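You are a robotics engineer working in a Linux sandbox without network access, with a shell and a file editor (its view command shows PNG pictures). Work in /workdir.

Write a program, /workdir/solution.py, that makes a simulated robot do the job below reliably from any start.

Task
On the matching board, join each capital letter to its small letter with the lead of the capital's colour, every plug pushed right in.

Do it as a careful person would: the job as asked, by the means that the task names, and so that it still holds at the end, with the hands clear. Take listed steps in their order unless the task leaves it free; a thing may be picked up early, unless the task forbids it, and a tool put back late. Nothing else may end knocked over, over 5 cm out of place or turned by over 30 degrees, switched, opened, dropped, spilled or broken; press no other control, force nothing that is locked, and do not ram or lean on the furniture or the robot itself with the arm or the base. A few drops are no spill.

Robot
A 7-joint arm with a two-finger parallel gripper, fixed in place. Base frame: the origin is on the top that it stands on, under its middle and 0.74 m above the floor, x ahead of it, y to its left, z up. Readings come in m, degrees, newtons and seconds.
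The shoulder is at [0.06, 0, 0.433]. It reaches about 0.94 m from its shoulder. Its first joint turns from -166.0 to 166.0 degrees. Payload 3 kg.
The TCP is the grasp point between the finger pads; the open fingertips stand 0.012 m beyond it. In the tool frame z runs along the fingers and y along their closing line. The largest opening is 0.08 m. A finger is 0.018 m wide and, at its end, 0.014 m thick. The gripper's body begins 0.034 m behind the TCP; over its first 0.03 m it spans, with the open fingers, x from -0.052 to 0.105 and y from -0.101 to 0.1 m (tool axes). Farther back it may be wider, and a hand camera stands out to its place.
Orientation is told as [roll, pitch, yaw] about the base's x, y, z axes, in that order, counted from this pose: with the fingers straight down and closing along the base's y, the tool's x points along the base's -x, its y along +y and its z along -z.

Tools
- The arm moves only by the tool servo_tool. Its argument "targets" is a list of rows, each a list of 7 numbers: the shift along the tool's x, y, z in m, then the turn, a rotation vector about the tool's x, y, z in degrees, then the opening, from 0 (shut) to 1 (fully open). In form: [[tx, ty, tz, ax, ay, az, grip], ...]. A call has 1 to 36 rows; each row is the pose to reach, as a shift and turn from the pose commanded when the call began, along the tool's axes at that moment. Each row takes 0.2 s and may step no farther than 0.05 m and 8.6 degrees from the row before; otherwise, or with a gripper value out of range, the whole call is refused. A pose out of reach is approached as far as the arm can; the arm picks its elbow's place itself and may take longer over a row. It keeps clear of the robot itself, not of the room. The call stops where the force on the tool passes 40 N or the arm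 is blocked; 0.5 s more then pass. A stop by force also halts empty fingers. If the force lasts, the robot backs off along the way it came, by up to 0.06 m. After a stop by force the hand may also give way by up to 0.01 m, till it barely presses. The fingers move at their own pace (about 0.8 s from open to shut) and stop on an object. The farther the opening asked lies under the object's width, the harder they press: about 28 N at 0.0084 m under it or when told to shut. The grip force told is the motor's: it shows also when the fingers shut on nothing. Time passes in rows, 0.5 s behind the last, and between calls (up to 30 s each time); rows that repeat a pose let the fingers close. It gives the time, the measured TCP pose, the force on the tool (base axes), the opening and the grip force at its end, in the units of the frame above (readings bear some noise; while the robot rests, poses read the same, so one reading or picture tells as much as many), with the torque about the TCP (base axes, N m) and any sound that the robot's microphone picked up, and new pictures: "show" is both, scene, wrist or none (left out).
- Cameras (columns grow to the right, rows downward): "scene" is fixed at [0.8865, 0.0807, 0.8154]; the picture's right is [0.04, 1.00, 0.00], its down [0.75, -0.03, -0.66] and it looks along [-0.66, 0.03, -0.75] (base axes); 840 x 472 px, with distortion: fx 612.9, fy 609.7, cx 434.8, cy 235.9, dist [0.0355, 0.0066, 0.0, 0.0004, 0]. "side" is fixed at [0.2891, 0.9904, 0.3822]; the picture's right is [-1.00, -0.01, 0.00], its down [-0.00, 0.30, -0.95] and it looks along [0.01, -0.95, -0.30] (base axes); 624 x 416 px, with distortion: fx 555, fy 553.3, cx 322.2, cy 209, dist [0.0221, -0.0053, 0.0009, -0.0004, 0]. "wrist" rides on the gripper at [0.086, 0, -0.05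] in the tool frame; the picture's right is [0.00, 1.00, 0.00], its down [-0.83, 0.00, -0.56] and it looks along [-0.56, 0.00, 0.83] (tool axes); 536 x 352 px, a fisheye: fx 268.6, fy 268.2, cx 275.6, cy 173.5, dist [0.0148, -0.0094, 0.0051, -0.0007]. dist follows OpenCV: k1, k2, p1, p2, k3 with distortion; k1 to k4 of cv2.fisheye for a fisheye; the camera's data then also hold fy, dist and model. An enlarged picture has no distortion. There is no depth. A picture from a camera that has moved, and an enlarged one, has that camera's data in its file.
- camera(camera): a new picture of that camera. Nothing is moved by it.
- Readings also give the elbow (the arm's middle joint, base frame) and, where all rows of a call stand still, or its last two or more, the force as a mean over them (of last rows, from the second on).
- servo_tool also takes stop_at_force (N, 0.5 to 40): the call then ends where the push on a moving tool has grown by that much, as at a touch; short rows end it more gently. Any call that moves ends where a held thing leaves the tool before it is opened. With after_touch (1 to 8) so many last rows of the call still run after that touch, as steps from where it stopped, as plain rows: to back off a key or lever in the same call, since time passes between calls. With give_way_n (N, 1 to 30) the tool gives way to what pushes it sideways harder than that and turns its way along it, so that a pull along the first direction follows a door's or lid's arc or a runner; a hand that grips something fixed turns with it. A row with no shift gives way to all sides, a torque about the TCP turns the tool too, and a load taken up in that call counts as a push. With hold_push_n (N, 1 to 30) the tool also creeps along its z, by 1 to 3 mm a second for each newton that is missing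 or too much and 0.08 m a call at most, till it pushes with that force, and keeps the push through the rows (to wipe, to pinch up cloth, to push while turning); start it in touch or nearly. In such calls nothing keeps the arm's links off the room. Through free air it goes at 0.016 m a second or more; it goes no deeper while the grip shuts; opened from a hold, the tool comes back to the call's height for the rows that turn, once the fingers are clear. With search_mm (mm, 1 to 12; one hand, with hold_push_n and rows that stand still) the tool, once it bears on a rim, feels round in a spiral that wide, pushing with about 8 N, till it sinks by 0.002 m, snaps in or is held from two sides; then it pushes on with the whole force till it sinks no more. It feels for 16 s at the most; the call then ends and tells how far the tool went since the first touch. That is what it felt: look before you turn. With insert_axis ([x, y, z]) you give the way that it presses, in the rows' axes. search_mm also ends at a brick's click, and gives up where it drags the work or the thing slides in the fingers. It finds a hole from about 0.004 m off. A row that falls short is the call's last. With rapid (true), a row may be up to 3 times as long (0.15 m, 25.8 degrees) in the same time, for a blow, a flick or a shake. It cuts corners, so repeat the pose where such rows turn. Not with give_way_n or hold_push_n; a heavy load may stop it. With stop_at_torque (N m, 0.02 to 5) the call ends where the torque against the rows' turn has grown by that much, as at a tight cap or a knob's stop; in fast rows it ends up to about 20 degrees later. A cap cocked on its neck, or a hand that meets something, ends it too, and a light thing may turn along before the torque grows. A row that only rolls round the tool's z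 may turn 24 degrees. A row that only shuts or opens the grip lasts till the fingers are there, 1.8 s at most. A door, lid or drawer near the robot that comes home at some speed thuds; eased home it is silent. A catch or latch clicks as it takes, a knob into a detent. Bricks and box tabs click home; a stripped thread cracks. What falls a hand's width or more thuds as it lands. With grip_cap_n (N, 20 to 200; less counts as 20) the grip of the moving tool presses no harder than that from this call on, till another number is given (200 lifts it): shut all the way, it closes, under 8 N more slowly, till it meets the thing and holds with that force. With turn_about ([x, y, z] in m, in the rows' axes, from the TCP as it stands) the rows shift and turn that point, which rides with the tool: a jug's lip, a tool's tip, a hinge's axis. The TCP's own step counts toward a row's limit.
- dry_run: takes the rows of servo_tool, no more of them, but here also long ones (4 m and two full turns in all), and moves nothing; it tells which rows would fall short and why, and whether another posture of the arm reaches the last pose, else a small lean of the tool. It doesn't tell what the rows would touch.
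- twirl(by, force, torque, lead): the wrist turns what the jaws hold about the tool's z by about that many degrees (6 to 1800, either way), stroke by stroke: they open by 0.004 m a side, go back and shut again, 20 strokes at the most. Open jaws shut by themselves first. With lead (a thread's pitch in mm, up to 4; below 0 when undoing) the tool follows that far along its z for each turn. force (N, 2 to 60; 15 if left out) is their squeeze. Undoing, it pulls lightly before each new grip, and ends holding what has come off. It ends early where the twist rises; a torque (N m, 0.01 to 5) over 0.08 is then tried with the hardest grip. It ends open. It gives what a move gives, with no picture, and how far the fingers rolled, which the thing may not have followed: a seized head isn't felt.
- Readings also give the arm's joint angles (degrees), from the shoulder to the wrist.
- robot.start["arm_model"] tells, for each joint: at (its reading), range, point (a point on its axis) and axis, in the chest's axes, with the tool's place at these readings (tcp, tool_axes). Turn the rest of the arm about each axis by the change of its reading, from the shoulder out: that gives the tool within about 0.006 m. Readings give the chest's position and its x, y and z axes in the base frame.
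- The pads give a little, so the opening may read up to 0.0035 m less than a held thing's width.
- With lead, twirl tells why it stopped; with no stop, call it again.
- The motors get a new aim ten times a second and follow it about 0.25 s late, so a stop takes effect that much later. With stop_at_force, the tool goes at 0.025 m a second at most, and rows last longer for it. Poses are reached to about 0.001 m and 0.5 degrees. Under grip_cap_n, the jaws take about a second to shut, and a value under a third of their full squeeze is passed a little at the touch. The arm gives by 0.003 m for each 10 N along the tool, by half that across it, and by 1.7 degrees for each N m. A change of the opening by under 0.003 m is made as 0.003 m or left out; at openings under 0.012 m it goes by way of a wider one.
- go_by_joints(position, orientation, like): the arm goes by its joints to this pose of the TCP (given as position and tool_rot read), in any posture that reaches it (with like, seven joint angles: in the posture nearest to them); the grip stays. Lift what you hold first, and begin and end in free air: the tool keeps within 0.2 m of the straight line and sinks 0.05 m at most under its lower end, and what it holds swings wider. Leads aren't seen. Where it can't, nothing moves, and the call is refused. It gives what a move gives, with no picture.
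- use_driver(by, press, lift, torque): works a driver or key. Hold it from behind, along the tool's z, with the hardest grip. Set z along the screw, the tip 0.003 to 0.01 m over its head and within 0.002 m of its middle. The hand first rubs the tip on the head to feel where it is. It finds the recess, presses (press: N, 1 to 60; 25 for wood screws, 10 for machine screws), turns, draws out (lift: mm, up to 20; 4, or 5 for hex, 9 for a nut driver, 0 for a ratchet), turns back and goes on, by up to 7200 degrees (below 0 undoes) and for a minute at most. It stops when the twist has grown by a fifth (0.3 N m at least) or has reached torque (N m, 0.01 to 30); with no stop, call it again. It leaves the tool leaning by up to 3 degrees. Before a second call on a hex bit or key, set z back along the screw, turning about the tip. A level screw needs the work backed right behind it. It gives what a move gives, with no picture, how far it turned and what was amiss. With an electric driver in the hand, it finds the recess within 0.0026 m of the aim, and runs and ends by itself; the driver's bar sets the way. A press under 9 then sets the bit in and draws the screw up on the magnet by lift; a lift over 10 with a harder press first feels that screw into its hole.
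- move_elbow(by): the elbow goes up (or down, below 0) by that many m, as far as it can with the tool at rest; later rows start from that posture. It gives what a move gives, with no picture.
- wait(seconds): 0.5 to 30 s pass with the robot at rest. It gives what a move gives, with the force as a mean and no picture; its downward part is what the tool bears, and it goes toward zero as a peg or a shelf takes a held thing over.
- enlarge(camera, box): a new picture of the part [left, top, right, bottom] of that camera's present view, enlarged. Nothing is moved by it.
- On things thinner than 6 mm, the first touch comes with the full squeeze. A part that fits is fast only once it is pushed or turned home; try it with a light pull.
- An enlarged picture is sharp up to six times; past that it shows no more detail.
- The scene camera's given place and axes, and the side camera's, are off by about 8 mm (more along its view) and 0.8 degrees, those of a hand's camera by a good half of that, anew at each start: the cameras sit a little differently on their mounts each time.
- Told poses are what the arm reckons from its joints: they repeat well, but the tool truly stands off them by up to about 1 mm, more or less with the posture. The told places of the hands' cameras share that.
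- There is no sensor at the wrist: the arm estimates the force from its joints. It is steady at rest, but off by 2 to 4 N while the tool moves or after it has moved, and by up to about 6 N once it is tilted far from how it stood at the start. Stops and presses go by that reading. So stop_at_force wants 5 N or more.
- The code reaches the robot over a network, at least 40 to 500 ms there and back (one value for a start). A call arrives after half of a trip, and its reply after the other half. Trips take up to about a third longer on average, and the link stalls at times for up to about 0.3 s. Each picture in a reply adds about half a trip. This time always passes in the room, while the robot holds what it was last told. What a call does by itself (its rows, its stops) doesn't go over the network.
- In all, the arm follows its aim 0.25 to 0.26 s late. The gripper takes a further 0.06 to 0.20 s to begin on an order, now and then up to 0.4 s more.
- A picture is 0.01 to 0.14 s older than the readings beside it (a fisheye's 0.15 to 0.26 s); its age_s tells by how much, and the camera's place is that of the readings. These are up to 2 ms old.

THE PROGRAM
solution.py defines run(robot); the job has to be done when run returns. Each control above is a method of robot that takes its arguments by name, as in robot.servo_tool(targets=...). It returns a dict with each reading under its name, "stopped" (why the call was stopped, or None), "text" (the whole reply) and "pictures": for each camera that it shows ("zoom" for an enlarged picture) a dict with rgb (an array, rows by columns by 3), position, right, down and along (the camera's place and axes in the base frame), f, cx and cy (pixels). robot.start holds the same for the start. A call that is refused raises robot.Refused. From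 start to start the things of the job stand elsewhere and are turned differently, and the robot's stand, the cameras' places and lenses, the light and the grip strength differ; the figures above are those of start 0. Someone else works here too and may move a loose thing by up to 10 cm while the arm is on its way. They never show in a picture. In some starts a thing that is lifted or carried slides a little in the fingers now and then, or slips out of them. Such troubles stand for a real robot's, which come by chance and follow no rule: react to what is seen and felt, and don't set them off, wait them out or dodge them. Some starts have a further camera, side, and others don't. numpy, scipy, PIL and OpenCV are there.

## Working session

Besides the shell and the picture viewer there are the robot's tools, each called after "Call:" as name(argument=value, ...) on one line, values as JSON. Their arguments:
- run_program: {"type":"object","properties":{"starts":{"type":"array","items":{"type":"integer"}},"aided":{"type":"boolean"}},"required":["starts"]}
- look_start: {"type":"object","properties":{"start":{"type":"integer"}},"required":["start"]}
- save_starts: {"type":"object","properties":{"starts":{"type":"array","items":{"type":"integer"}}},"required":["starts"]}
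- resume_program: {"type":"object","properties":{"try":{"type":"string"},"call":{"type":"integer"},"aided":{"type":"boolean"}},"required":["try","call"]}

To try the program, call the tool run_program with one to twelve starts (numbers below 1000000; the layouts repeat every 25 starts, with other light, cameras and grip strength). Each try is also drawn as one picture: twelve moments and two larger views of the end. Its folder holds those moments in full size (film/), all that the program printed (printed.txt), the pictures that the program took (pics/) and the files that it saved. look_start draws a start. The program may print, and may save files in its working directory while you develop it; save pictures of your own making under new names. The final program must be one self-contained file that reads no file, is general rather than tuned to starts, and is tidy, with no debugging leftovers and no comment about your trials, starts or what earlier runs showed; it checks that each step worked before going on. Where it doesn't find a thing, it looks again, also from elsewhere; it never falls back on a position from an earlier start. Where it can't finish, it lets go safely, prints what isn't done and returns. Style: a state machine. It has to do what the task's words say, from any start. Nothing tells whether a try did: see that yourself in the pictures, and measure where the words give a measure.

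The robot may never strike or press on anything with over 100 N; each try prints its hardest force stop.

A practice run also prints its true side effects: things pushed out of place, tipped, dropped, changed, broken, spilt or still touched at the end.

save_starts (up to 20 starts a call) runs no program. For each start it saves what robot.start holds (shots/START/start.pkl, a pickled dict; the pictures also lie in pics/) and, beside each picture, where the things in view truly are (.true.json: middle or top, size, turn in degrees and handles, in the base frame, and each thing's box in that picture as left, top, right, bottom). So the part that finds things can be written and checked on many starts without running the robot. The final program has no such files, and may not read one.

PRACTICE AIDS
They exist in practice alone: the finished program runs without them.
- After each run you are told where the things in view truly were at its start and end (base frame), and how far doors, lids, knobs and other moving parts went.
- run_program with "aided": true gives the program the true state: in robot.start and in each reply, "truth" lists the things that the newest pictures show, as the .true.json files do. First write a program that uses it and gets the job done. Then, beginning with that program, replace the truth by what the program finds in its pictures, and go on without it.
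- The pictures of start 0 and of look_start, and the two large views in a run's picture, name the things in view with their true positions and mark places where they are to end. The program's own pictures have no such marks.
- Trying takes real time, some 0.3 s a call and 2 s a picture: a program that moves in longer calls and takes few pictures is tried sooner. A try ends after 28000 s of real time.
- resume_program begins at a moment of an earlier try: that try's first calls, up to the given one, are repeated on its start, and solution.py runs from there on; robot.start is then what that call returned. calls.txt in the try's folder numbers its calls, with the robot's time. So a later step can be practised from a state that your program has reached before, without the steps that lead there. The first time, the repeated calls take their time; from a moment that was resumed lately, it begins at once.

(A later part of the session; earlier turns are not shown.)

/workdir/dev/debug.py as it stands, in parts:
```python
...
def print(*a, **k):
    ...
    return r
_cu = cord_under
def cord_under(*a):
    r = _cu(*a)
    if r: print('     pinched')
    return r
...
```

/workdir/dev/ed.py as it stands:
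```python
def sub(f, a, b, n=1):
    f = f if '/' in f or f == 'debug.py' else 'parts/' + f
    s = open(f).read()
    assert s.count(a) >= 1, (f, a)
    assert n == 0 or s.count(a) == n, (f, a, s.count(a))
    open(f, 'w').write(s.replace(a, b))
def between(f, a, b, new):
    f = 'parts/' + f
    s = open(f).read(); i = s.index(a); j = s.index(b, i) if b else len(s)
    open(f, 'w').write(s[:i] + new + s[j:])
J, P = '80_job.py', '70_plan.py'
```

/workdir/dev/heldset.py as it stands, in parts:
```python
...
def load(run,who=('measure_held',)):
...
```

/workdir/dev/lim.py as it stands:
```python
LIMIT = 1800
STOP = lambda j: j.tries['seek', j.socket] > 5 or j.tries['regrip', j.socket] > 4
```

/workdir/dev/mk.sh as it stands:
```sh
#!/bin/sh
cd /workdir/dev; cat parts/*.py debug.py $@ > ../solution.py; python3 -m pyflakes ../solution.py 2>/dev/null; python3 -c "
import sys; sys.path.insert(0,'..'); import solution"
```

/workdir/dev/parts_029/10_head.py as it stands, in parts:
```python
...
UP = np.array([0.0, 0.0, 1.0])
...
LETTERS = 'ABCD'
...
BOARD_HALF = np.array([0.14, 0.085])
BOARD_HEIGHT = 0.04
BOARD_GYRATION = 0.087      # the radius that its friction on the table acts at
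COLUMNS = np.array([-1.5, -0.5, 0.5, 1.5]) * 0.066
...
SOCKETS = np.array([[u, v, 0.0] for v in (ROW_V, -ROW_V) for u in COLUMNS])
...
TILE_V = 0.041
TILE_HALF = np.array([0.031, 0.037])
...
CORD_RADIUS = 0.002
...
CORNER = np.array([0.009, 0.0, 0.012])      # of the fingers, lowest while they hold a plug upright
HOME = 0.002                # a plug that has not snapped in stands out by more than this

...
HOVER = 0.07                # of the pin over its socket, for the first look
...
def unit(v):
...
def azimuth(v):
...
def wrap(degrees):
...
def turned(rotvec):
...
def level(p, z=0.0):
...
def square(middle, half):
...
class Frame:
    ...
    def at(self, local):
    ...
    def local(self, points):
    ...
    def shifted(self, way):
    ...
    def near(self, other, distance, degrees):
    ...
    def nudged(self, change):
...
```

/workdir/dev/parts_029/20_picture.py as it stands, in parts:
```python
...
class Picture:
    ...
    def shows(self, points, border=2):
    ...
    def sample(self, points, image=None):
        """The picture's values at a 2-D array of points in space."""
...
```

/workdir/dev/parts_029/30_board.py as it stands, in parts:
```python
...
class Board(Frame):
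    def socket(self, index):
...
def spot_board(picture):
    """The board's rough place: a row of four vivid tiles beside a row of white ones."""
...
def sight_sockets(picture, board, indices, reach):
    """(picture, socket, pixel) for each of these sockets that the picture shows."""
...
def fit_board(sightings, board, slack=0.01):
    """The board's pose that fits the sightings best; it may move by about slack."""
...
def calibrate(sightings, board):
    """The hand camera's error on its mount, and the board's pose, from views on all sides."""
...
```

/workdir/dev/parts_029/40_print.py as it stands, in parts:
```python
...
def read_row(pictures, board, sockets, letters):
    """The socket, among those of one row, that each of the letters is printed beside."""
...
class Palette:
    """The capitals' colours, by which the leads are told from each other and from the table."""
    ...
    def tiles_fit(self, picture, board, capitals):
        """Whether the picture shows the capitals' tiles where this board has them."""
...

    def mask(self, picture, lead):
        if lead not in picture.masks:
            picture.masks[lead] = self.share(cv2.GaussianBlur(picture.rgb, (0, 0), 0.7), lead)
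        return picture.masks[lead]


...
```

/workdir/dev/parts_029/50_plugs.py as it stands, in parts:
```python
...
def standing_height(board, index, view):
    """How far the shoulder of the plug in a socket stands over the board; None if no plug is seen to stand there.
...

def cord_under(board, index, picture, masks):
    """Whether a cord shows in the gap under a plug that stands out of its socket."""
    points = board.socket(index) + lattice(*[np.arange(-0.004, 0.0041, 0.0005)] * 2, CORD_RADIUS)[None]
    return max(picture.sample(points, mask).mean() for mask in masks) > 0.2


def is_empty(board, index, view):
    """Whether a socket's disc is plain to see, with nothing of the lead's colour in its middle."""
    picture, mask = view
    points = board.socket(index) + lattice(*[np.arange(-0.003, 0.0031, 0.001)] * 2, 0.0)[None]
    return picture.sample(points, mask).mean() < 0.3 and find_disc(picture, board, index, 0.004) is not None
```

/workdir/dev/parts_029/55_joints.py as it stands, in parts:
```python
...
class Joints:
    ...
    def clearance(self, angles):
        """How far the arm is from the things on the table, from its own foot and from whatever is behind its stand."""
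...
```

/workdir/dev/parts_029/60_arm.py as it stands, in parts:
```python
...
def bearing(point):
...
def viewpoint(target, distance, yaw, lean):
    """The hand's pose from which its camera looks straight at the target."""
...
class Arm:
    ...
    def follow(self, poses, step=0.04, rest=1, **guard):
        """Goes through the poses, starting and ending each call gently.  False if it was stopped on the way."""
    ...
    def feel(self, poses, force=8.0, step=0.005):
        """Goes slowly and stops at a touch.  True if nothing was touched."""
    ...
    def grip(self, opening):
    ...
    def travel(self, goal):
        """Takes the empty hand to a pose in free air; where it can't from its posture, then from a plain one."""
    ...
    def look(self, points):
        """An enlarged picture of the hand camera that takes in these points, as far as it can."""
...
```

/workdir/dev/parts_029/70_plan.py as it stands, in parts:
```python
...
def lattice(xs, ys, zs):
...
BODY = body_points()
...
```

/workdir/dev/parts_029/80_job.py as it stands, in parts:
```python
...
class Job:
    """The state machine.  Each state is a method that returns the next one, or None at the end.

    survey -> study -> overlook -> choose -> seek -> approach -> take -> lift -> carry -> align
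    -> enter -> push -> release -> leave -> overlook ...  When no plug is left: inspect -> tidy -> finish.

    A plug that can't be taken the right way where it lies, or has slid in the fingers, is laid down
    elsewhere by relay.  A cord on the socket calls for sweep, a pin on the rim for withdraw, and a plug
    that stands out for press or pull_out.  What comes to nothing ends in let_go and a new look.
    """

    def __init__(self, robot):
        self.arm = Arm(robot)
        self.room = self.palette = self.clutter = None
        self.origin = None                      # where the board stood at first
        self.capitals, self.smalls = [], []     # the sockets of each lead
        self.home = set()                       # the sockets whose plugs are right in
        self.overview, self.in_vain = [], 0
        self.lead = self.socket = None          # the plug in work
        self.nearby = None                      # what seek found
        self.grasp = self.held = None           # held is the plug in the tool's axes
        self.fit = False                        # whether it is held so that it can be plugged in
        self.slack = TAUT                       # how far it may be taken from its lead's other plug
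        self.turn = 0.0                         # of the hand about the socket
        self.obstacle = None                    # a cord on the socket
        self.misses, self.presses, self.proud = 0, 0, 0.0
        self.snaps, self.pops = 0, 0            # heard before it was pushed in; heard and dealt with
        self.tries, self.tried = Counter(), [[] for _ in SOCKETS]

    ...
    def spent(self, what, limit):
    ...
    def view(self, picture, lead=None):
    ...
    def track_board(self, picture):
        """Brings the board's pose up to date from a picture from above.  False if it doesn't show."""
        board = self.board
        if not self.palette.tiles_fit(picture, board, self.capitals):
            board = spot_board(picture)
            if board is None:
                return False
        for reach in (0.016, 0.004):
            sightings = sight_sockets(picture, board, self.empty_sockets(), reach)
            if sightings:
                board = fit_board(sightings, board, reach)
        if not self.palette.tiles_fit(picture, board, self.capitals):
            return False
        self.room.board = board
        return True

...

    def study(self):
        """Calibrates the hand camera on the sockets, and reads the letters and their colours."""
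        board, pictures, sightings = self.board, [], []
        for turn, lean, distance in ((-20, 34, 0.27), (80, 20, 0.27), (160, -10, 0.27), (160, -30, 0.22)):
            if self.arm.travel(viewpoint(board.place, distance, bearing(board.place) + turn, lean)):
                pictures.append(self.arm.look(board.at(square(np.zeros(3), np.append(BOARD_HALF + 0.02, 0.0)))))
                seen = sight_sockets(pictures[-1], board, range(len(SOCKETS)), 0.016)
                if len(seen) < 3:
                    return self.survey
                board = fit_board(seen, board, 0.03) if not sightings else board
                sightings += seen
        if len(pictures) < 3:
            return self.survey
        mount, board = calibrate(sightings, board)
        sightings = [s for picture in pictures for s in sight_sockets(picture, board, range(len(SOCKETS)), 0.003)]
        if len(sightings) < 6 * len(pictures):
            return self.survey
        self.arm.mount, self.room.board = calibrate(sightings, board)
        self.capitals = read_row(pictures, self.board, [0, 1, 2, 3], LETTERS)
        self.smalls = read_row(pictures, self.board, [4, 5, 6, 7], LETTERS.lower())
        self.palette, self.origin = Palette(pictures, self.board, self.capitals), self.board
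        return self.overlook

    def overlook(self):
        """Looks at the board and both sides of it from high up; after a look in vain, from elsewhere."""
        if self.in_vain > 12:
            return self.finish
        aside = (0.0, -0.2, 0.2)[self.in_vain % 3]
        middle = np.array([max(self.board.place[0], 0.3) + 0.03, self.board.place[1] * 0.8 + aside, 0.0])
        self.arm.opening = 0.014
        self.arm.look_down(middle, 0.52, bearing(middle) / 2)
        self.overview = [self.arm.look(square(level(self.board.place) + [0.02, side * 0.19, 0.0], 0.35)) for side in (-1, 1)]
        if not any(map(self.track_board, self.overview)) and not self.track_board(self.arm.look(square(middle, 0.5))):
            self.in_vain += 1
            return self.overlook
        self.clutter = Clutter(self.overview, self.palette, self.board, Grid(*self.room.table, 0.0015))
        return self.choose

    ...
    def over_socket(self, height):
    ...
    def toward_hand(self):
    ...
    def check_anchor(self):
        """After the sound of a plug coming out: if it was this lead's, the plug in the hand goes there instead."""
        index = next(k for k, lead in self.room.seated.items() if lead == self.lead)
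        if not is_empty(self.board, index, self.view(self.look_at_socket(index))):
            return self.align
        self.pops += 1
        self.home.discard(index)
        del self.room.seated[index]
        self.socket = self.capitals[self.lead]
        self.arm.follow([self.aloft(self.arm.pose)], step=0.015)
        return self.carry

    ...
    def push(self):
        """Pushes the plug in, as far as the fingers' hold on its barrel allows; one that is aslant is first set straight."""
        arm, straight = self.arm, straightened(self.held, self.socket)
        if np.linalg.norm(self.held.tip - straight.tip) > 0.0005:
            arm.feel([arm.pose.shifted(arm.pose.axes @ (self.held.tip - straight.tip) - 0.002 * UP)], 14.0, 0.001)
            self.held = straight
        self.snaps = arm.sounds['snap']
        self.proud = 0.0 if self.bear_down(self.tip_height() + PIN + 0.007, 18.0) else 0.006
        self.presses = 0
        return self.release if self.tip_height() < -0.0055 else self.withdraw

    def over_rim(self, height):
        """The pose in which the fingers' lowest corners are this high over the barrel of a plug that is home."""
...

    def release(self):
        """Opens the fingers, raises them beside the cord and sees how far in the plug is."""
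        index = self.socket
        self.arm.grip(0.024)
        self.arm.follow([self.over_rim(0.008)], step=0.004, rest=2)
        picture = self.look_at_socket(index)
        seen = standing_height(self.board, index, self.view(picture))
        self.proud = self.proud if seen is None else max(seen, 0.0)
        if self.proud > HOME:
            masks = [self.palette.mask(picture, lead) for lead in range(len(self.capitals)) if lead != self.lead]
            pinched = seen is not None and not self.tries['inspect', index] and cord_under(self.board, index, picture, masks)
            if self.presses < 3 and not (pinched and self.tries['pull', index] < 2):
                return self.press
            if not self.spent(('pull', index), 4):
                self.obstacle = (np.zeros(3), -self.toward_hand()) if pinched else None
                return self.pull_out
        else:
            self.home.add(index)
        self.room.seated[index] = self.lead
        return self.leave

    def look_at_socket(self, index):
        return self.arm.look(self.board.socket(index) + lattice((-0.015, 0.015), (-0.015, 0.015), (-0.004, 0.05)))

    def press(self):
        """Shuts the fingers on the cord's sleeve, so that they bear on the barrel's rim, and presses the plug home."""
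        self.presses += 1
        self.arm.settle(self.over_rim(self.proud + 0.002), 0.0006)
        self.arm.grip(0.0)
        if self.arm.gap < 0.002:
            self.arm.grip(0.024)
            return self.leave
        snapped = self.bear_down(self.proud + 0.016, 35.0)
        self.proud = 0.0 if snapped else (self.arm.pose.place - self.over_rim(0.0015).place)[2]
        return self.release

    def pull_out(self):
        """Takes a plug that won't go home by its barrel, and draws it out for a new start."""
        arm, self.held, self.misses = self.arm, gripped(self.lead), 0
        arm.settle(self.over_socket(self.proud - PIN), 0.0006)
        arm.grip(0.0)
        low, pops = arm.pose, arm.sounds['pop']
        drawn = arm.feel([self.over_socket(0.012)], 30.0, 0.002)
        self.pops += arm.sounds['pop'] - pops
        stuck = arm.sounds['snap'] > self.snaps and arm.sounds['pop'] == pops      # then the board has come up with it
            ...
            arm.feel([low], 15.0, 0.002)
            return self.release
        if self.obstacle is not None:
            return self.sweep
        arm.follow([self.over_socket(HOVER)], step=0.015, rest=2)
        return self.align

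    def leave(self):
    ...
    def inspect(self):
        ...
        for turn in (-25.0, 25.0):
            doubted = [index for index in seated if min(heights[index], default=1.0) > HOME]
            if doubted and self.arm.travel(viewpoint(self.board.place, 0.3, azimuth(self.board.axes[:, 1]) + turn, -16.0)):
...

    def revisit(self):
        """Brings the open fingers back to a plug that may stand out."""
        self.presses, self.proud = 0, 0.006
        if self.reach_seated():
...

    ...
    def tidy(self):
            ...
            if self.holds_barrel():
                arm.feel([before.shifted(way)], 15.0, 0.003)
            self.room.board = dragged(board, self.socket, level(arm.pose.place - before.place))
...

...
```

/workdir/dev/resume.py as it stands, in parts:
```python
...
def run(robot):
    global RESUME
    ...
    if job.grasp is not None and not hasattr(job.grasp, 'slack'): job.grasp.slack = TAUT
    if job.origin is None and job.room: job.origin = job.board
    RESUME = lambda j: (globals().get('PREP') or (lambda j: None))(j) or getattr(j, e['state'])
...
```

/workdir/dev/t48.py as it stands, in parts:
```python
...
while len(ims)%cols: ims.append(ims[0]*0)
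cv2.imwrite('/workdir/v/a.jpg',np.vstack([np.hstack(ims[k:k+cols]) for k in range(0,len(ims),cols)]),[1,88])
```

```bash
cd /workdir/dev; for r in 029_start57:440:480 029_start73:440:470 029_start67:40:110; do IFS=: read run a b <<< "$r"; echo == $run; awk -v a=$a -v b=$b '/^#/{n=substr($1,2)+0} n>=a && n<=b' ../runs/$run/trace.txt | cut -c1-150; done; grep -h "stands" ../runs/029*/trace.txt | awk '{print $2}' | sort -n | uniq -c | tr '\n' ';'
```

```text
== 029_start57
#441 t824 carry 
     turn 0 [  49   14  -24  157   34   53 -178]
#448 t840 align 
     held True a48.9 grip[-6.8  0.4  5.3] tilt 0.3 true 0 gap 0.0109
#453 t847 enter 
     held True a48.9 grip[-6.8  0.4  5.3] tilt 0.1 true 0 gap 0.0109
     tip [-0.1 -0.3 -4.3]
#458 t854 push 
     #459 STOP 9: dF as much as was aske [0.2656, 0.1377, 0.0676] F [1.8, 1.2, 5.5]
     tip [  0.4  -0.4 -10.1]
#459 t856 release 
     stands 4.0 c [0.257, 0.139, 0.056]
     pinched
#462 t861 pull_out 
     held True a50.6 grip[-6.3  0.5  5.2] tilt 1.1 true 2 gap 0.0109
#466 t868 sweep 
#473 t883 align 
     held True a51.1 grip[-6.2  0.5  5.1] tilt 0.8 true 1 gap 0.0109
#478 t890 enter 
     held True a51.1 grip[-6.3  0.5  5.1] tilt 0.3 true 1 gap 0.0109
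     tip [ 0.1  0.4 -3.9]
== 029_start73
#442 t879 align 
     held True a50.4 grip[-8.9 -0.2  4.2] tilt 0.6 true 1 gap 0.0111
#447 t887 enter 
     held True a49.8 grip[-8.8 -0.2  4.1] tilt 0.7 true 1 gap 0.011
     #452 STOP 10: dF as much as was ask [0.2819, 0.2246, 0.0735] F [-0.4, -1.1, 0.3]
     tip [-0.4 -0.5 -3.8]
#453 t897 push 
     #454 STOP 8: dF as much as was aske [0.2809, 0.225, 0.0644] F [2.5, -1.4, 3.0]
     tip [ -0.2  -0.3 -10.9]
#454 t899 release 
     stands 3.25 a [0.272, 0.226, 0.056]
#457 t904 press 
     #461 STOP 9: dF as much as was aske [0.2723, 0.2263, 0.0866] F [-1.2, -1.8, 6.8]
#461 t911 release 
     stands 2.75 a [0.272, 0.226, 0.055]
#464 t914 press 
     #468 STOP 9: dF as much as was aske heard snap [0.2722, 0.2264, 0.085] F [0.7, -1.0, 3.8]
#468 t921 release 
     stands 1.5 a [0.272, 0.226, 0.054]
== 029_start67
#43 t73 take 
     held True a47.0 grip[-8.5 -0.1  6.5] tilt 93.2 true 95 gap 0.0104
#49 t82 lift 
#52 t93 carry 
     trail az132 c0.0
     turn 0 [  49   22    2  139   20   61 -170]
#57 t109 align 
     held True a44.7 grip[-7.7 -0.1  6.1] tilt 1.7 true 1 gap 0.0104
#62 t117 enter 
     held True a44.1 grip[-7.8 -0.1  6.2] tilt 0.5 true 0 gap 0.0104
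     tip [-0.3  0.4 -3.7]
#67 t124 push 
     #68 STOP 9: dF as much as was aske [0.2305, 0.2926, 0.0654] F [1.2, -0.2, -4.4]
     tip [ -0.1  -0.6 -12.8]
#68 t127 release 
     stands 1.75 D [0.222, 0.289, 0.055]
#71 t132 leave 
#79 t147 seek green>C
     near (g [ 0.412 -0.142  0.005] az-97 dip0) (g [ 0.371 -0.136  0.007] az-99 dip-2) +2
#88 t159 approach 
     grasp cost 0.0 yaw 83 lean 50 open 0.023 -> (g [ 0.412 -0.141  0.004] az-98 dip0) [ 13  35 -17 142 -77  41  -8]
#98 t180 take 
     held True a47.6 grip[-8.2 -0.1  5.9] tilt 92.4 true 92 gap 0.0108
#104 t189 lift 
#108 t201 carry 
     trail az114 c0.8
     turn 0 [  34   20    9  144   11   58 -170]
      4 -2.0;      5 -1.75;      2 -1.5;      5 -1.0;     15 -0.75;     30 -0.5;     39 -0.25;     13 0.0;      1 None;     20 0.25;      5 0.5;      4 0.75;      1 1.0;      1 1.25;      3 1.5;      2 1.75;      1 2.0;      2 2.25;      1 2.5;      2 2.75;      2 3.25;      2 3.5;      3 4.0;      3 4.25;      1 4.5;      2 4.75;      3 5.0;      2 5.25;      3 5.5;      1 6.0;      1 6.25;      1 13.75;
```

```bash
cd /workdir/dev; cat > e1.py <<'EOF'
from ed import *
# 1. study
between(J,'    def study(self):','    def overlook(self):','''    def study(self):
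        """Calibrates the hand camera on the sockets, better with each view, and reads the letters and their colours."""
        arm, board, pictures = self.arm, self.board, []

        def sightings(reach):
            return [seen for picture in pictures for seen in sight_sockets(picture, board, range(len(SOCKETS)), reach)]

        for turn, lean, distance in ((-20, 34, 0.27), (80, 20, 0.27), (160, -10, 0.27), (160, -30, 0.22)):
            if arm.travel(viewpoint(board.place, distance, bearing(board.place) + turn, lean)):
                pictures.append(arm.look(board.at(square(np.zeros(3), np.append(BOARD_HALF + 0.025, 0.0)))))
                if len(pictures) == 1:
                    board = spot_board(pictures[0]) or board
                    if len(sightings(0.016)) < 3:
                        break
                    board = fit_board(sightings(0.016), board, 0.03)
                arm.mount, board = calibrate(sightings(0.016), board)
        seen = sightings(0.003)
        if len(pictures) < 3 or len(seen) < 6 * len(pictures):
            arm.mount = np.zeros(6)
            return self.survey
        arm.mount, self.room.board = calibrate(seen, board)
        self.capitals = read_row(pictures, self.board, [0, 1, 2, 3], LETTERS)
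        self.smalls = read_row(pictures, self.board, [4, 5, 6, 7], LETTERS.lower())
        self.palette, self.origin = Palette(pictures, self.board, self.capitals), self.board
        return self.overlook

''')
# 7. board tracking
sub('40_print.py','''    def mask(self, picture, lead):''','''    def fit_tiles(self, picture, board, capitals):
        """The board, moved a little to where the capitals' tiles take in the most of their colours."""
        step, reach, score = 0.001, 0.05, 0.0
        moves = lattice(*[np.arange(-0.025, 0.0251, step)] * 2, np.radians(np.arange(-10.0, 10.1, 0.5)))
        span = np.arange(-0.09, 0.0901, step)
        for lead, index in enumerate(capitals):
            middle = np.array([SOCKETS[index][0], TILE_V, 0.0])
            points = board.at(middle + lattice(span, span, 0.0)).reshape(len(span), len(span), 3)
            share = np.where(picture.shows(points), self.share(picture.sample(points), lead), np.float32(0.4))
            filled = cv2.blur(share, tuple(2 * np.round(TILE_HALF / step).astype(int) + 1))
            cells = np.round((moves[:, :2] + np.outer(moves[:, 2], np.cross(UP, middle)[:2]) - span[0]) / step).astype(int)
            score = score + filled[cells[:, 1], cells[:, 0]]
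        best = moves[score > score.max() - 0.01].mean(0)
        return board.nudged(np.append(board.axes @ level(best), best[2] * UP))

    def mask(self, picture, lead):''')
sub('40_print.py','step, reach, score = 0.001, 0.05, 0.0','step, score = 0.001, 0.0')
EOF
python3 e1.py; ./mk.sh lim.py; cat > t49.py <<'EOF'
from heldset import *
import sys,time
for run in sys.argv[1:]:
    out=[]
    for e in load(run,('overlook','<listcomp>')):
        if e['state']!='overlook': continue
        p=e['picture']; B=Board(*e['board']); job=e['job']; P=job['palette']; C=job['capitals']
        ok=P.tiles_fit(p,B,C); S=B if ok else spot_board(p)
        if S is None: out.append('#%d none'%e['n']); continue
        M=P.fit_tiles(p,S,C); d=B.local(M.place)*1000
        out.append('%s%.0f,%.0f,%.0f%s'%('' if ok else '#%d SPOT '%e['n'],d[0],d[1],wrap(azimuth(M.axes[:,0])-azimuth(B.axes[:,0])),'' if P.tiles_fit(p,M,C) else ' BAD'))
    print(run,' '.join(out))
EOF
time python3 t49.py 029_start57 029_start67 029_start70 029_start55 029_start53 2>&1 | cut -c1-1500
```

```text
029_start57 -1,1,-0 -1,1,-0 0,1,0 -0,1,0 1,1,-0 1,1,-0 1,1,0 1,1,0 1,1,0 1,1,0 2,1,0 2,1,0 1,1,0 1,1,0 0,1,0 0,1,0 0,1,-0 0,1,-0 -4,2,0 -4,2,0 -4,2,1 -4,2,1 -4,2,1 -4,2,1 0,1,1 -0,1,1
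029_start67 1,3,0 1,3,0 1,2,-0 1,2,0 2,2,-0 2,2,0 1,2,-0 1,2,-0 1,1,-0 1,1,-0 1,3,-0 2,3,-0 2,2,-0 2,2,-0 1,3,-1 1,3,-1 2,3,-0 2,3,-0 1,3,-0 2,3,-0 1,2,-1 1,3,-1 1,3,-0 1,3,-0 2,3,-0 2,3,-0 2,3,0 1,3,0 1,2,-0 2,2,-0
029_start70 -1,1,-0 -1,1,0 0,1,-0 0,1,-0 -0,1,0 -0,1,0 -1,1,-0 -1,1,-0 -0,1,-0 -0,1,-0 -0,2,0 -0,2,0 0,2,0 0,2,0 -0,2,0 -0,2,0 -1,2,0 -1,2,0 -0,2,0 -0,2,0 1,1,0 1,1,0 0,1,0 0,1,0 #638 SPOT 134,-60,0 #639 SPOT 142,-57,4 0,0,1 0,0,0 1,1,1 1,1,1 -0,-0,0 0,-1,0 1,-1,0 1,-1,0 0,-1,0 -0,-0,-0 0,-0,0 0,-0,0 1,-0,0 0,-0,0 0,-0,0 0,-1,1
029_start55 -0,1,0 0,1,0 #73 SPOT -9,-12,-6 -8,-12,-6 0,1,0 0,1,0 -3,4,-1 -3,4,-1 -2,4,-0 -3,4,-0 -4,4,-0 -3,4,-0 -3,5,-0 -3,4,-0 #428 SPOT 70,15,-7 #429 SPOT 70,15,-7 1,2,1 1,2,1 2,1,0 2,1,0 1,2,0 1,2,0 1,2,1 1,2,1 1,4,1 2,4,1 -0,4,0 -0,4,0 1,2,1 1,2,1 2,2,1 2,2,1 2,2,0 2,2,0 2,1,0 3,1,0
029_start53 0,1,0 0,1,0 -0,1,0 -0,1,0 -1,1,-0 -1,1,-0 0,2,0 -0,2,0 #209 SPOT -16,-27,12 #210 SPOT -17,-27,12 0,1,-0 0,1,-0 1,1,-0 1,1,-0 1,3,-0 1,3,-0 2,1,-1 2,2,-1 3,-2,-2 3,-2,-2 0,0,0 -0,1,0 -1,2,0 -1,1,0 -1,0,0 -1,0,0 -2,2,1 -2,2,1 #705 SPOT 0,-6,-5 #706 SPOT 0,-6,-5 #707 SPOT 0,-7,-5 3,-6,-5 3,-7,-5 #734 SPOT 4,-9,-7 #735 SPOT 4,-9,-7 #736 SPOT 3,-9,-7 #742 SPOT 2,-9,-7 #743 SPOT 2,-10,-7 #744 SPOT 1,-10,-7 #748 SPOT 2,-9,-7 #749 SPOT 2,-9,-7 #750 SPOT 2,-10,-7 #754 SPOT 5,-9,-7 #755 SPOT 5,-9,-7 #756 SPOT 3,-9,-7 #762 SPOT 2,-9,-7 #763 SPOT 2,-10,-7 #764 SPOT 1,-10,-7 #768 SPOT 2,-9,-7 #769 SPOT 2,-9,-7 #770 SPOT 2,-10,-7 #774 SPOT 4,-9,-7 #775 SPOT 3,-9,-7 #776 SPOT 3,-8,-7 #782 SPOT 2,-9,-7 #783 SPOT 2,-10,-7 #784 SPOT 1,-10,-7 #788 SPOT 2,-9,-7 #789 SPOT 2,-9,-7 #790 SPOT 2,-10,-7 #794 SPOT 4,-9,-7 #795 SPOT 4,-9,-7 #796 SPOT 3,-9,-7 #802 SPOT 2,-9,-7 #803 SPOT 2,-10,-7 #804 SPOT 1,-10,-8 #808 SPOT 2,-9,-7 #809 SPOT 2,-9,-7 #810 SPOT 2,-10,-7
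real	0m22.997s
user	0m22.753s
sys	0m0.364s
```

```bash
cd /workdir/dev; cat > e2.py <<'EOF'
from ed import *
sub(J,'''        board = self.board
        if not self.palette.tiles_fit(picture, board, self.capitals):
            board = spot_board(picture)
            if board is None:
                return False
        for reach in (0.016, 0.004):''','''        board = self.board if self.palette.tiles_fit(picture, self.board, self.capitals) else spot_board(picture)
        if board is None:
            return False
        board = self.palette.fit_tiles(picture, board, self.capitals)
        board = self.board if board.near(self.board, 0.005, 2.5) else board
        for reach in (0.012, 0.004):''')
# 2, 3. home criterion and rake
sub('10_head.py','HOME = 0.002                # a plug that has not snapped in stands out by more than this',
 'HOME, LOOSE = 0.001, 0.002  # a plug that is home seems to stand out by less than the one, a loose one by more than the other')
sub(J,"min(heights[index], default=1.0) > HOME","min(heights[index], default=1.0) > LOOSE",2)
between('50_plugs.py','def cord_under(','def is_empty(','''def cord_at_foot(board, index, picture, masks):
    """How far behind the pin a cord runs under a plug that stands out of its socket; None if no cord shows there."""
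    foot, up = board.socket(index), board.axes[:, 2]
    across = unit(np.cross(up, picture.place - foot))
    backs = np.arange(-0.008, 0.0101, 0.001)
    found = []
    for mask in masks:
        shares = [picture.sample(foot + CORD_RADIUS * up + backs[:, None, None] * np.cross(up, across)
                                 + side * np.array([0.0075, 0.0085, 0.0095])[:, None] * across, mask).min(1) > 0.5
                  for side in (-1, 1)]
        if min(share.sum() for share in shares) >= 2:
            found.append(np.mean([backs[share].mean() for share in shares]))
    return min(found, key=abs, default=None)


''')
between(J,'    def release(self):','    def look_at_socket(','''    def release(self):
        """Opens the fingers, raises them beside the cord and sees how far in the plug is."""
        arm, index = self.arm, self.socket
        arm.grip(0.024)
        arm.follow([self.over_rim(0.008)], step=0.004, rest=2)
        picture = self.look_at_socket(index)
        seen = standing_height(self.board, index, self.view(picture))
        self.proud = self.proud if seen is None else max(seen, 0.0)
        snapped = arm.sounds['snap'] > self.snaps
        if self.proud <= HOME and (snapped or self.presses):
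            self.home.add(index)
        elif self.presses < 4:
            masks = [self.palette.mask(picture, lead) for lead, capital in enumerate(self.capitals) if capital != index]
            self.pinched = cord_at_foot(self.board, index, picture, masks)
            stuck = self.proud > HOME and (self.presses or self.pinched is not None)
            return self.rake if stuck and self.rakes <= self.presses else self.press
        elif (not snapped or self.proud > LOOSE) and not self.spent(('pull', index), 3):
            return self.pull_out
        self.room.seated[index] = self.lead
        return self.leave

    def rake(self):
        """Draws the fingers' corners past the foot of a plug that stands out, to get a cord out from under it."""
        arm, up, back = self.arm, self.board.axes[:, 2], -self.toward_hand()
        ends = (-0.016, 0.009) if ((self.pinched or 0.0) > -0.001) == (self.rakes % 2 == 0) else (0.009, -0.016)
        self.rakes += 1
        for pitch in np.radians([0.0, 6.0, 12.0, 18.0, 24.0]):
            axes = self.over_socket(0.0).axes @ turned([0.0, pitch, 0.0])
            start, end = [Frame(self.board.socket(self.socket) + way * back + 0.0005 * up - axes @ CORNER, axes) for way in ends]
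            if self.room.clearance(np.concatenate([start.at(BODY), end.at(BODY)])) > 0.002:
                arm.opening = 0.018
                if arm.feel([start.shifted(0.03 * up), start.shifted(0.005 * up)]):
                    arm.feel([start], 5.0, 0.002)
                    arm.feel([end.shifted((arm.pose.place - start.place) @ up * up)], 12.0, 0.003)
                arm.feel([arm.pose.shifted(0.03 * up)], 15.0)
                break
        return self.release

''')
sub(J,"        self.misses, self.presses, self.proud = 0, 0, 0.0\n","        self.misses = self.presses = self.rakes = 0\n        self.proud, self.pinched = 0.0, None    # how far the plug stands out; where a cord lies under it\n")
sub(J,"        self.presses = 0\n        return self.release if","        self.presses = self.rakes = 0\n        return self.release if")
sub(J,"self.presses, self.proud = 0, 0.006","self.presses, self.rakes, self.proud = 0, 0, 0.006")
sub(J,'''        if self.obstacle is not None:
            return self.sweep
        arm.follow([self.over_socket(HOVER)], step=0.015, rest=2)
        return self.align
''','''        self.obstacle = np.zeros(3), -self.toward_hand()
        return self.sweep
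''')
sub(J,"that stands out for press or pull_out.","that stands out for press, rake or pull_out.")
# 6. tidy
sub('10_head.py','BOARD_GYRATION = 0.087      #','BOARD_GYRATION = 0.11       #')
sub(J,"arm.feel([before.shifted(way)], 15.0, 0.003)","arm.feel([before.shifted(part * way + 0.001 * UP) for part in (0.1, 1.0)], 30.0, 0.003)")
sub('debug.py','''_cu = cord_under
def cord_under(*a):
    r = _cu(*a)
    if r: print('     pinched')''','''_cu = cord_at_foot
def cord_at_foot(*a):
    r = _cu(*a)
    if r is not None: print('     pinched %.1f' % (1000 * r))''')
sub('resume.py',"    if job.origin is None","    job.__dict__.setdefault('rakes', 0)\n    if job.origin is None")
EOF
python3 e2.py; ./mk.sh lim.py; cat > t50.py <<'EOF'
from heldset import *
import sys
ims=[]
for run in sys.argv[1:]:
    for e in load(run,('look_at_socket',)):
        if e['state']!='release': continue
        p=e['picture']; B=Board(*e['board']); job=e['job']; P=job['palette']; i=e['socket']
        h=standing_height(B,i,(p,P.mask(p,e['lead'])))
        if h is not None and h<=0.001: continue
        r=cord_at_foot(B,i,p,[P.mask(p,l) for l,c in enumerate(job['capitals']) if c!=i])
        im=cv2.resize(cv2.imread(e['file']),(200,200),interpolation=cv2.INTER_AREA)
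        cv2.putText(im,'%s #%d h%s c%s'%(run.split('start')[1],e['n'],h and round(h*1000,1),r and round(r*1000,1)),(3,13),0,0.42,(0,0,255) if r is not None else (255,255,255),1); ims.append(im)
cols=8
while len(ims)%cols: ims.append(ims[0]*0)
cv2.imwrite('/workdir/v/a.jpg',np.vstack([np.hstack(ims[k:k+cols]) for k in range(0,len(ims),cols)]),[1,88]); print(len(ims))
EOF
python3 t50.py $(cd ../runs; ls -d 029* | grep -v -e 60 -e 72)
```

```text
16Traceback (most recent call last):
  File "/workdir/dev/e2.py", line 93, in <module>
    sub('resume.py',"    if job.origin is None","    job.__dict__.setdefault('rakes', 0)\n    if job.origin is None")
    ~~~^^^^^^^^^^^^^^^^^^^^^^^^^^^^^^^^^^^^^^^^^^^^^^^^^^^^^^^^^^^^^^^^^^^^^^^^^^^^^^^^^^^^^^^^^^^^^^^^^^^^^^^^^^^^^^
  File "/workdir/dev/ed.py", line 3, in sub
    s = open(f).read()
        ~~~~^^^
FileNotFoundError: [Errno 2] No such file or directory: 'parts/resume.py'
```

View /workdir/v/a.jpg

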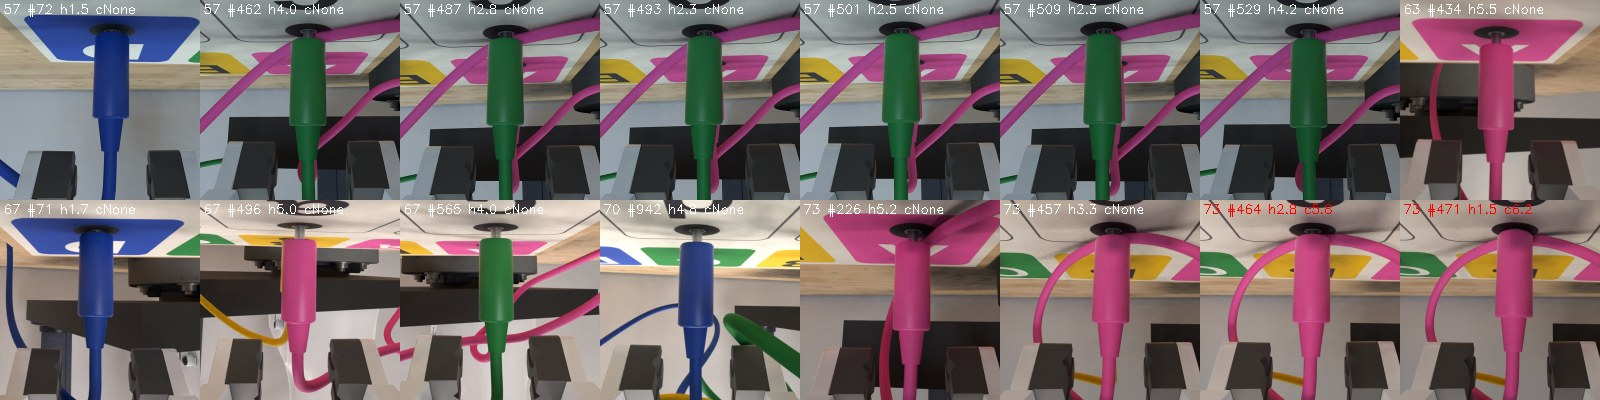

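```bash
cd /workdir/dev; cat > e3.py <<'EOF'
from ed import *
between('50_plugs.py','def cord_at_foot(','def is_empty(','''def cord_at_foot(board, index, picture, masks):
    """How far behind the pin a cord runs under a plug that stands out of its socket; None if no cord shows there."""
    foot, up = board.socket(index), board.axes[:, 2]
    across = unit(np.cross(up, picture.place - foot))
    backs, offsets = np.arange(-0.008, 0.0121, 0.001), np.array([0.007, 0.008, 0.009])
    points = foot + CORD_RADIUS * up + backs[:, None, None] * np.cross(up, across)
    shows = sum(picture.sample(points + side * offsets[:, None] * across, mask).min(1) > 0.5 for mask in masks for side in (-1, 1))
    return shows @ backs / shows.sum() if shows.sum() > 2 else None


''')
sub('./resume.py',"    if job.origin is None","    job.__dict__.setdefault('rakes', 0)\n    if job.origin is None")
EOF
python3 e3.py; ./mk.sh lim.py; python3 t50.py $(cd ../runs; ls -d 029* | grep -v -e 60 -e 72); cat > y1.py <<'EOF'
FROM = ('029_start57', 459, 'release')
STOP = lambda j: j.now == 'leave'
EOF
./mk.sh resume.py y1.py; sed -n 455,462p ../runs/029_start57/calls.txt | cut -c1-100
```

```text
16
455 848.8 s servo_tool
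456 849.8 s servo_tool
457 850.9 s servo_tool
458 854.1 s servo_tool
459 856.5 s servo_tool
460 858.2 s servo_tool
461 861.1 s servo_tool
462 861.2 s enlarge
```

View /workdir/v/a.jpg

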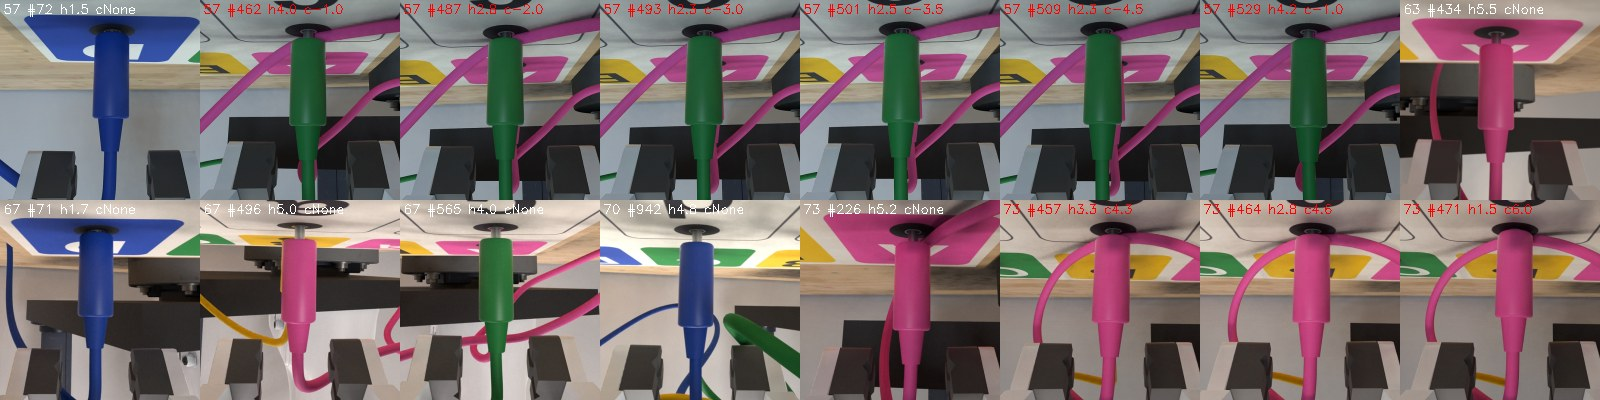

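```bash
cd /workdir/dev; cat > e3.py <<'EOF'
from ed import *
between('50_plugs.py','def cord_at_foot(','def is_empty(','''def cord_at_foot(board, index, picture, masks):
    """Where a cord runs under a plug that stands out of its socket: 1 behind the pin, -1 before it, 0 if none shows."""
    foot, up = board.socket(index), board.axes[:, 2]
    across = unit(np.cross(up, picture.place - foot))
    frame = Frame(foot, np.column_stack([np.cross(up, across), across, up]))
    beside = [frame.at(lattice(np.arange(-8, 13), side * np.array([7, 8, 9]), 2) / 1000).reshape(3, -1, 3) for side in (-1, 1)]
    before = frame.at(lattice(-5, [-1, 0, 1], 1) / 1000)[None]
    if any(picture.sample(before, mask).min() > 0.5 for mask in masks):
        return -1
    return int(sum((picture.sample(points, mask).min(0) > 0.5).sum() for mask in masks for points in beside) > 2)


''')
sub(J,"(self.presses or self.pinched is not None)","(self.presses or self.pinched)")
sub(J,"((self.pinched or 0.0) > -0.001) == (self.rakes % 2 == 0)","(self.pinched >= 0) != (self.rakes == 2)")
sub(J,"self.proud, self.pinched = 0.0, None ","self.proud, self.pinched = 0.0, 0    ")
sub('debug.py',"if r is not None: print('     pinched %.1f' % (1000 * r))","if r: print('     pinched', r)")
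sub('./t50.py',"r and round(r*1000,1)","r");sub('./t50.py',"if r is not None else","if r else")
sub('./t50.py',"        im=cv2","        print(e['n'],r,end='; ')\n        im=cv2")
EOF
python3 e3.py; ./mk.sh lim.py; python3 t50.py $(cd ../runs; ls -d 029* | grep -v -e 60 -e 72); ./mk.sh resume.py y1.py
```

```text
72 0; 462 1; 487 1; 493 1; 501 1; 509 1; 529 1; 434 0; 71 0; 496 0; 565 0; 942 0; 226 0; 457 1; 464 1; 471 1; 16
```

Call:
resume_program(try="029_start57", call=459, aided=true)

```text
start 57: the program ran to its end; ended at 888 s after 18 calls; force stops 0; side effects: lead green is still touched; picture: runs/030_start57/film.png
truly, at the start (base frame, m): pink lead middle [0.183, -0.016, 0.004]; pink plug middle [0.211, -0.129, 0.006], turned 2.0 degrees; pink plug middle [0.17, -0.131, 0.007], turned 0.0 degrees; yellow lead middle [0.27, -0.101, 0.004]; yellow plug middle [0.292, -0.216, 0.006], turned -1.0 degrees; yellow plug middle [0.251, -0.215, 0.007], turned -3.0 degrees; green lead middle [0.339, -0.039, 0.004]; green plug middle [0.411, -0.131, 0.006], turned 26.0 degrees; green plug middle [0.374, -0.149, 0.007], turned 24.0 degrees; blue lead middle [0.353, 0.524, 0.004]; blue plug middle [0.251, 0.469, 0.006], turned -73.0 degrees; blue plug middle [0.239, 0.508, 0.007], turned -76.0 degrees
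truly, at the end (base frame, m): pink lead middle [0.233, 0.125, 0.063]; pink plug middle [0.266, 0.204, 0.052], turned -52.0 degrees; pink plug middle [0.209, 0.146, 0.052], turned 120.0 degrees; yellow lead middle [0.24, 0.309, 0.096]; yellow plug middle [0.219, 0.211, 0.052], turned 126.0 degrees; yellow plug middle [0.286, 0.334, 0.052], turned 87.0 degrees; green lead middle [0.178, 0.217, 0.101]; green plug middle [0.229, 0.276, 0.052], turned 122.0 degrees; green plug middle [0.257, 0.139, 0.052], turned 90.0 degrees; blue lead middle [0.22, 0.454, 0.03]; blue plug middle [0.239, 0.342, 0.054], turned 125.0 degrees; blue plug middle [0.105, 0.578, 0.006], turned -143.0 degrees; matching board middle [0.246, 0.241, 0.02], turned 81.0 degrees
LIMIT
real 78 t888 home [0, 1, 2, 3, 4, 5, 7] seek0:2
```

```bash
cd /workdir/dev; cat ../runs/030_start57/trace.txt; cat > y1.py <<'EOF'
FROM = ('029_start73', 454, 'release')
STOP = lambda j: j.now == 'leave'
EOF
./mk.sh resume.py y1.py
```

```text
#459 t856 release 
     stands 3.75 c [0.257, 0.139, 0.056]
     pinched 1
#462 t861 rake 
#466 t872 release 
     stands 3.75 c [0.257, 0.139, 0.056]
#469 t875 press 
     #472 STOP 9: dF as much as was aske heard snap [0.2579, 0.1382, 0.0852] F [-0.4, 0.6, 1.8]
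#472 t880 release 
     stands -0.5 c [0.257, 0.139, 0.052]
#475 t883 leave 
LIMIT
real 78 t888 home [0, 1, 2, 3, 4, 5, 7] seek0:2
```

Call:
resume_program(try="029_start73", call=454, aided=true)

```text
start 73: the program ran to its end; ended at 935 s after 20 calls; force stops 0; side effects: none; picture: runs/031_start73/film.png
truly, at the start (base frame, m): pink lead middle [0.243, -0.039, 0.004]; pink plug middle [0.24, -0.153, 0.006], turned -8.0 degrees; pink plug middle [0.2, -0.148, 0.008], turned -15.0 degrees; yellow lead middle [0.268, -0.054, 0.005]; yellow plug middle [0.323, -0.157, 0.006], turned 17.0 degrees; yellow plug middle [0.284, -0.169, 0.006], turned 16.0 degrees; green lead middle [0.419, 0.003, 0.004]; green plug middle [0.439, -0.112, 0.006], turned -1.0 degrees; green plug middle [0.398, -0.111, 0.007], turned -4.0 degrees; blue lead middle [0.348, 0.531, 0.004]; blue plug middle [0.237, 0.496, 0.006], turned -84.0 degrees; blue plug middle [0.233, 0.537, 0.007], turned -87.0 degrees; matching board middle [0.25, 0.263, 0.02], turned 82.0 degrees
truly, at the end (base frame, m): pink lead middle [0.24, 0.207, 0.08]; pink plug middle [0.215, 0.168, 0.052], turned 135.0 degrees; pink plug middle [0.272, 0.226, 0.052], turned -88.0 degrees; yellow lead middle [0.204, 0.306, 0.117]; yellow plug middle [0.224, 0.233, 0.052], turned -32.0 degrees; yellow plug middle [0.29, 0.357, 0.052], turned 81.0 degrees; green lead middle [0.167, 0.38, 0.063]; green plug middle [0.233, 0.298, 0.052], turned 125.0 degrees; green plug middle [0.04, 0.463, 0.007], turned -148.0 degrees; blue lead middle [0.201, 0.451, 0.037]; blue plug middle [0.243, 0.364, 0.052], turned 122.0 degrees; blue plug middle [0.09, 0.567, 0.006], turned -122.0 degrees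; matching board middle [0.25, 0.263, 0.02], turned 82.0 degrees
LIMIT
real 43 t935 home [0, 1, 2, 3, 5, 7] seek3:2 seek1:2
```

```bash
cd /workdir/dev; cat ../runs/031_start73/trace.txt
```

```text
#454 t899 release 
     stands 3.0 a [0.272, 0.226, 0.056]
     pinched 1
#457 t904 rake 
#461 t915 release 
     stands 3.25 a [0.272, 0.226, 0.056]
#464 t918 press 
     #469 STOP 10: dF as much as was ask heard snap [0.2735, 0.2258, 0.0833] F [-0.8, -0.9, 0.5]
#469 t927 release 
     stands -0.25 a [0.272, 0.226, 0.052]
#472 t930 leave 
LIMIT
real 43 t935 home [0, 1, 2, 3, 5, 7] seek3:2 seek1:2
```

```bash
cd /workdir/dev; python3 pics.py 6 260 029_start55:366-386 029_start53:176-198
```

```text
(no output)
```

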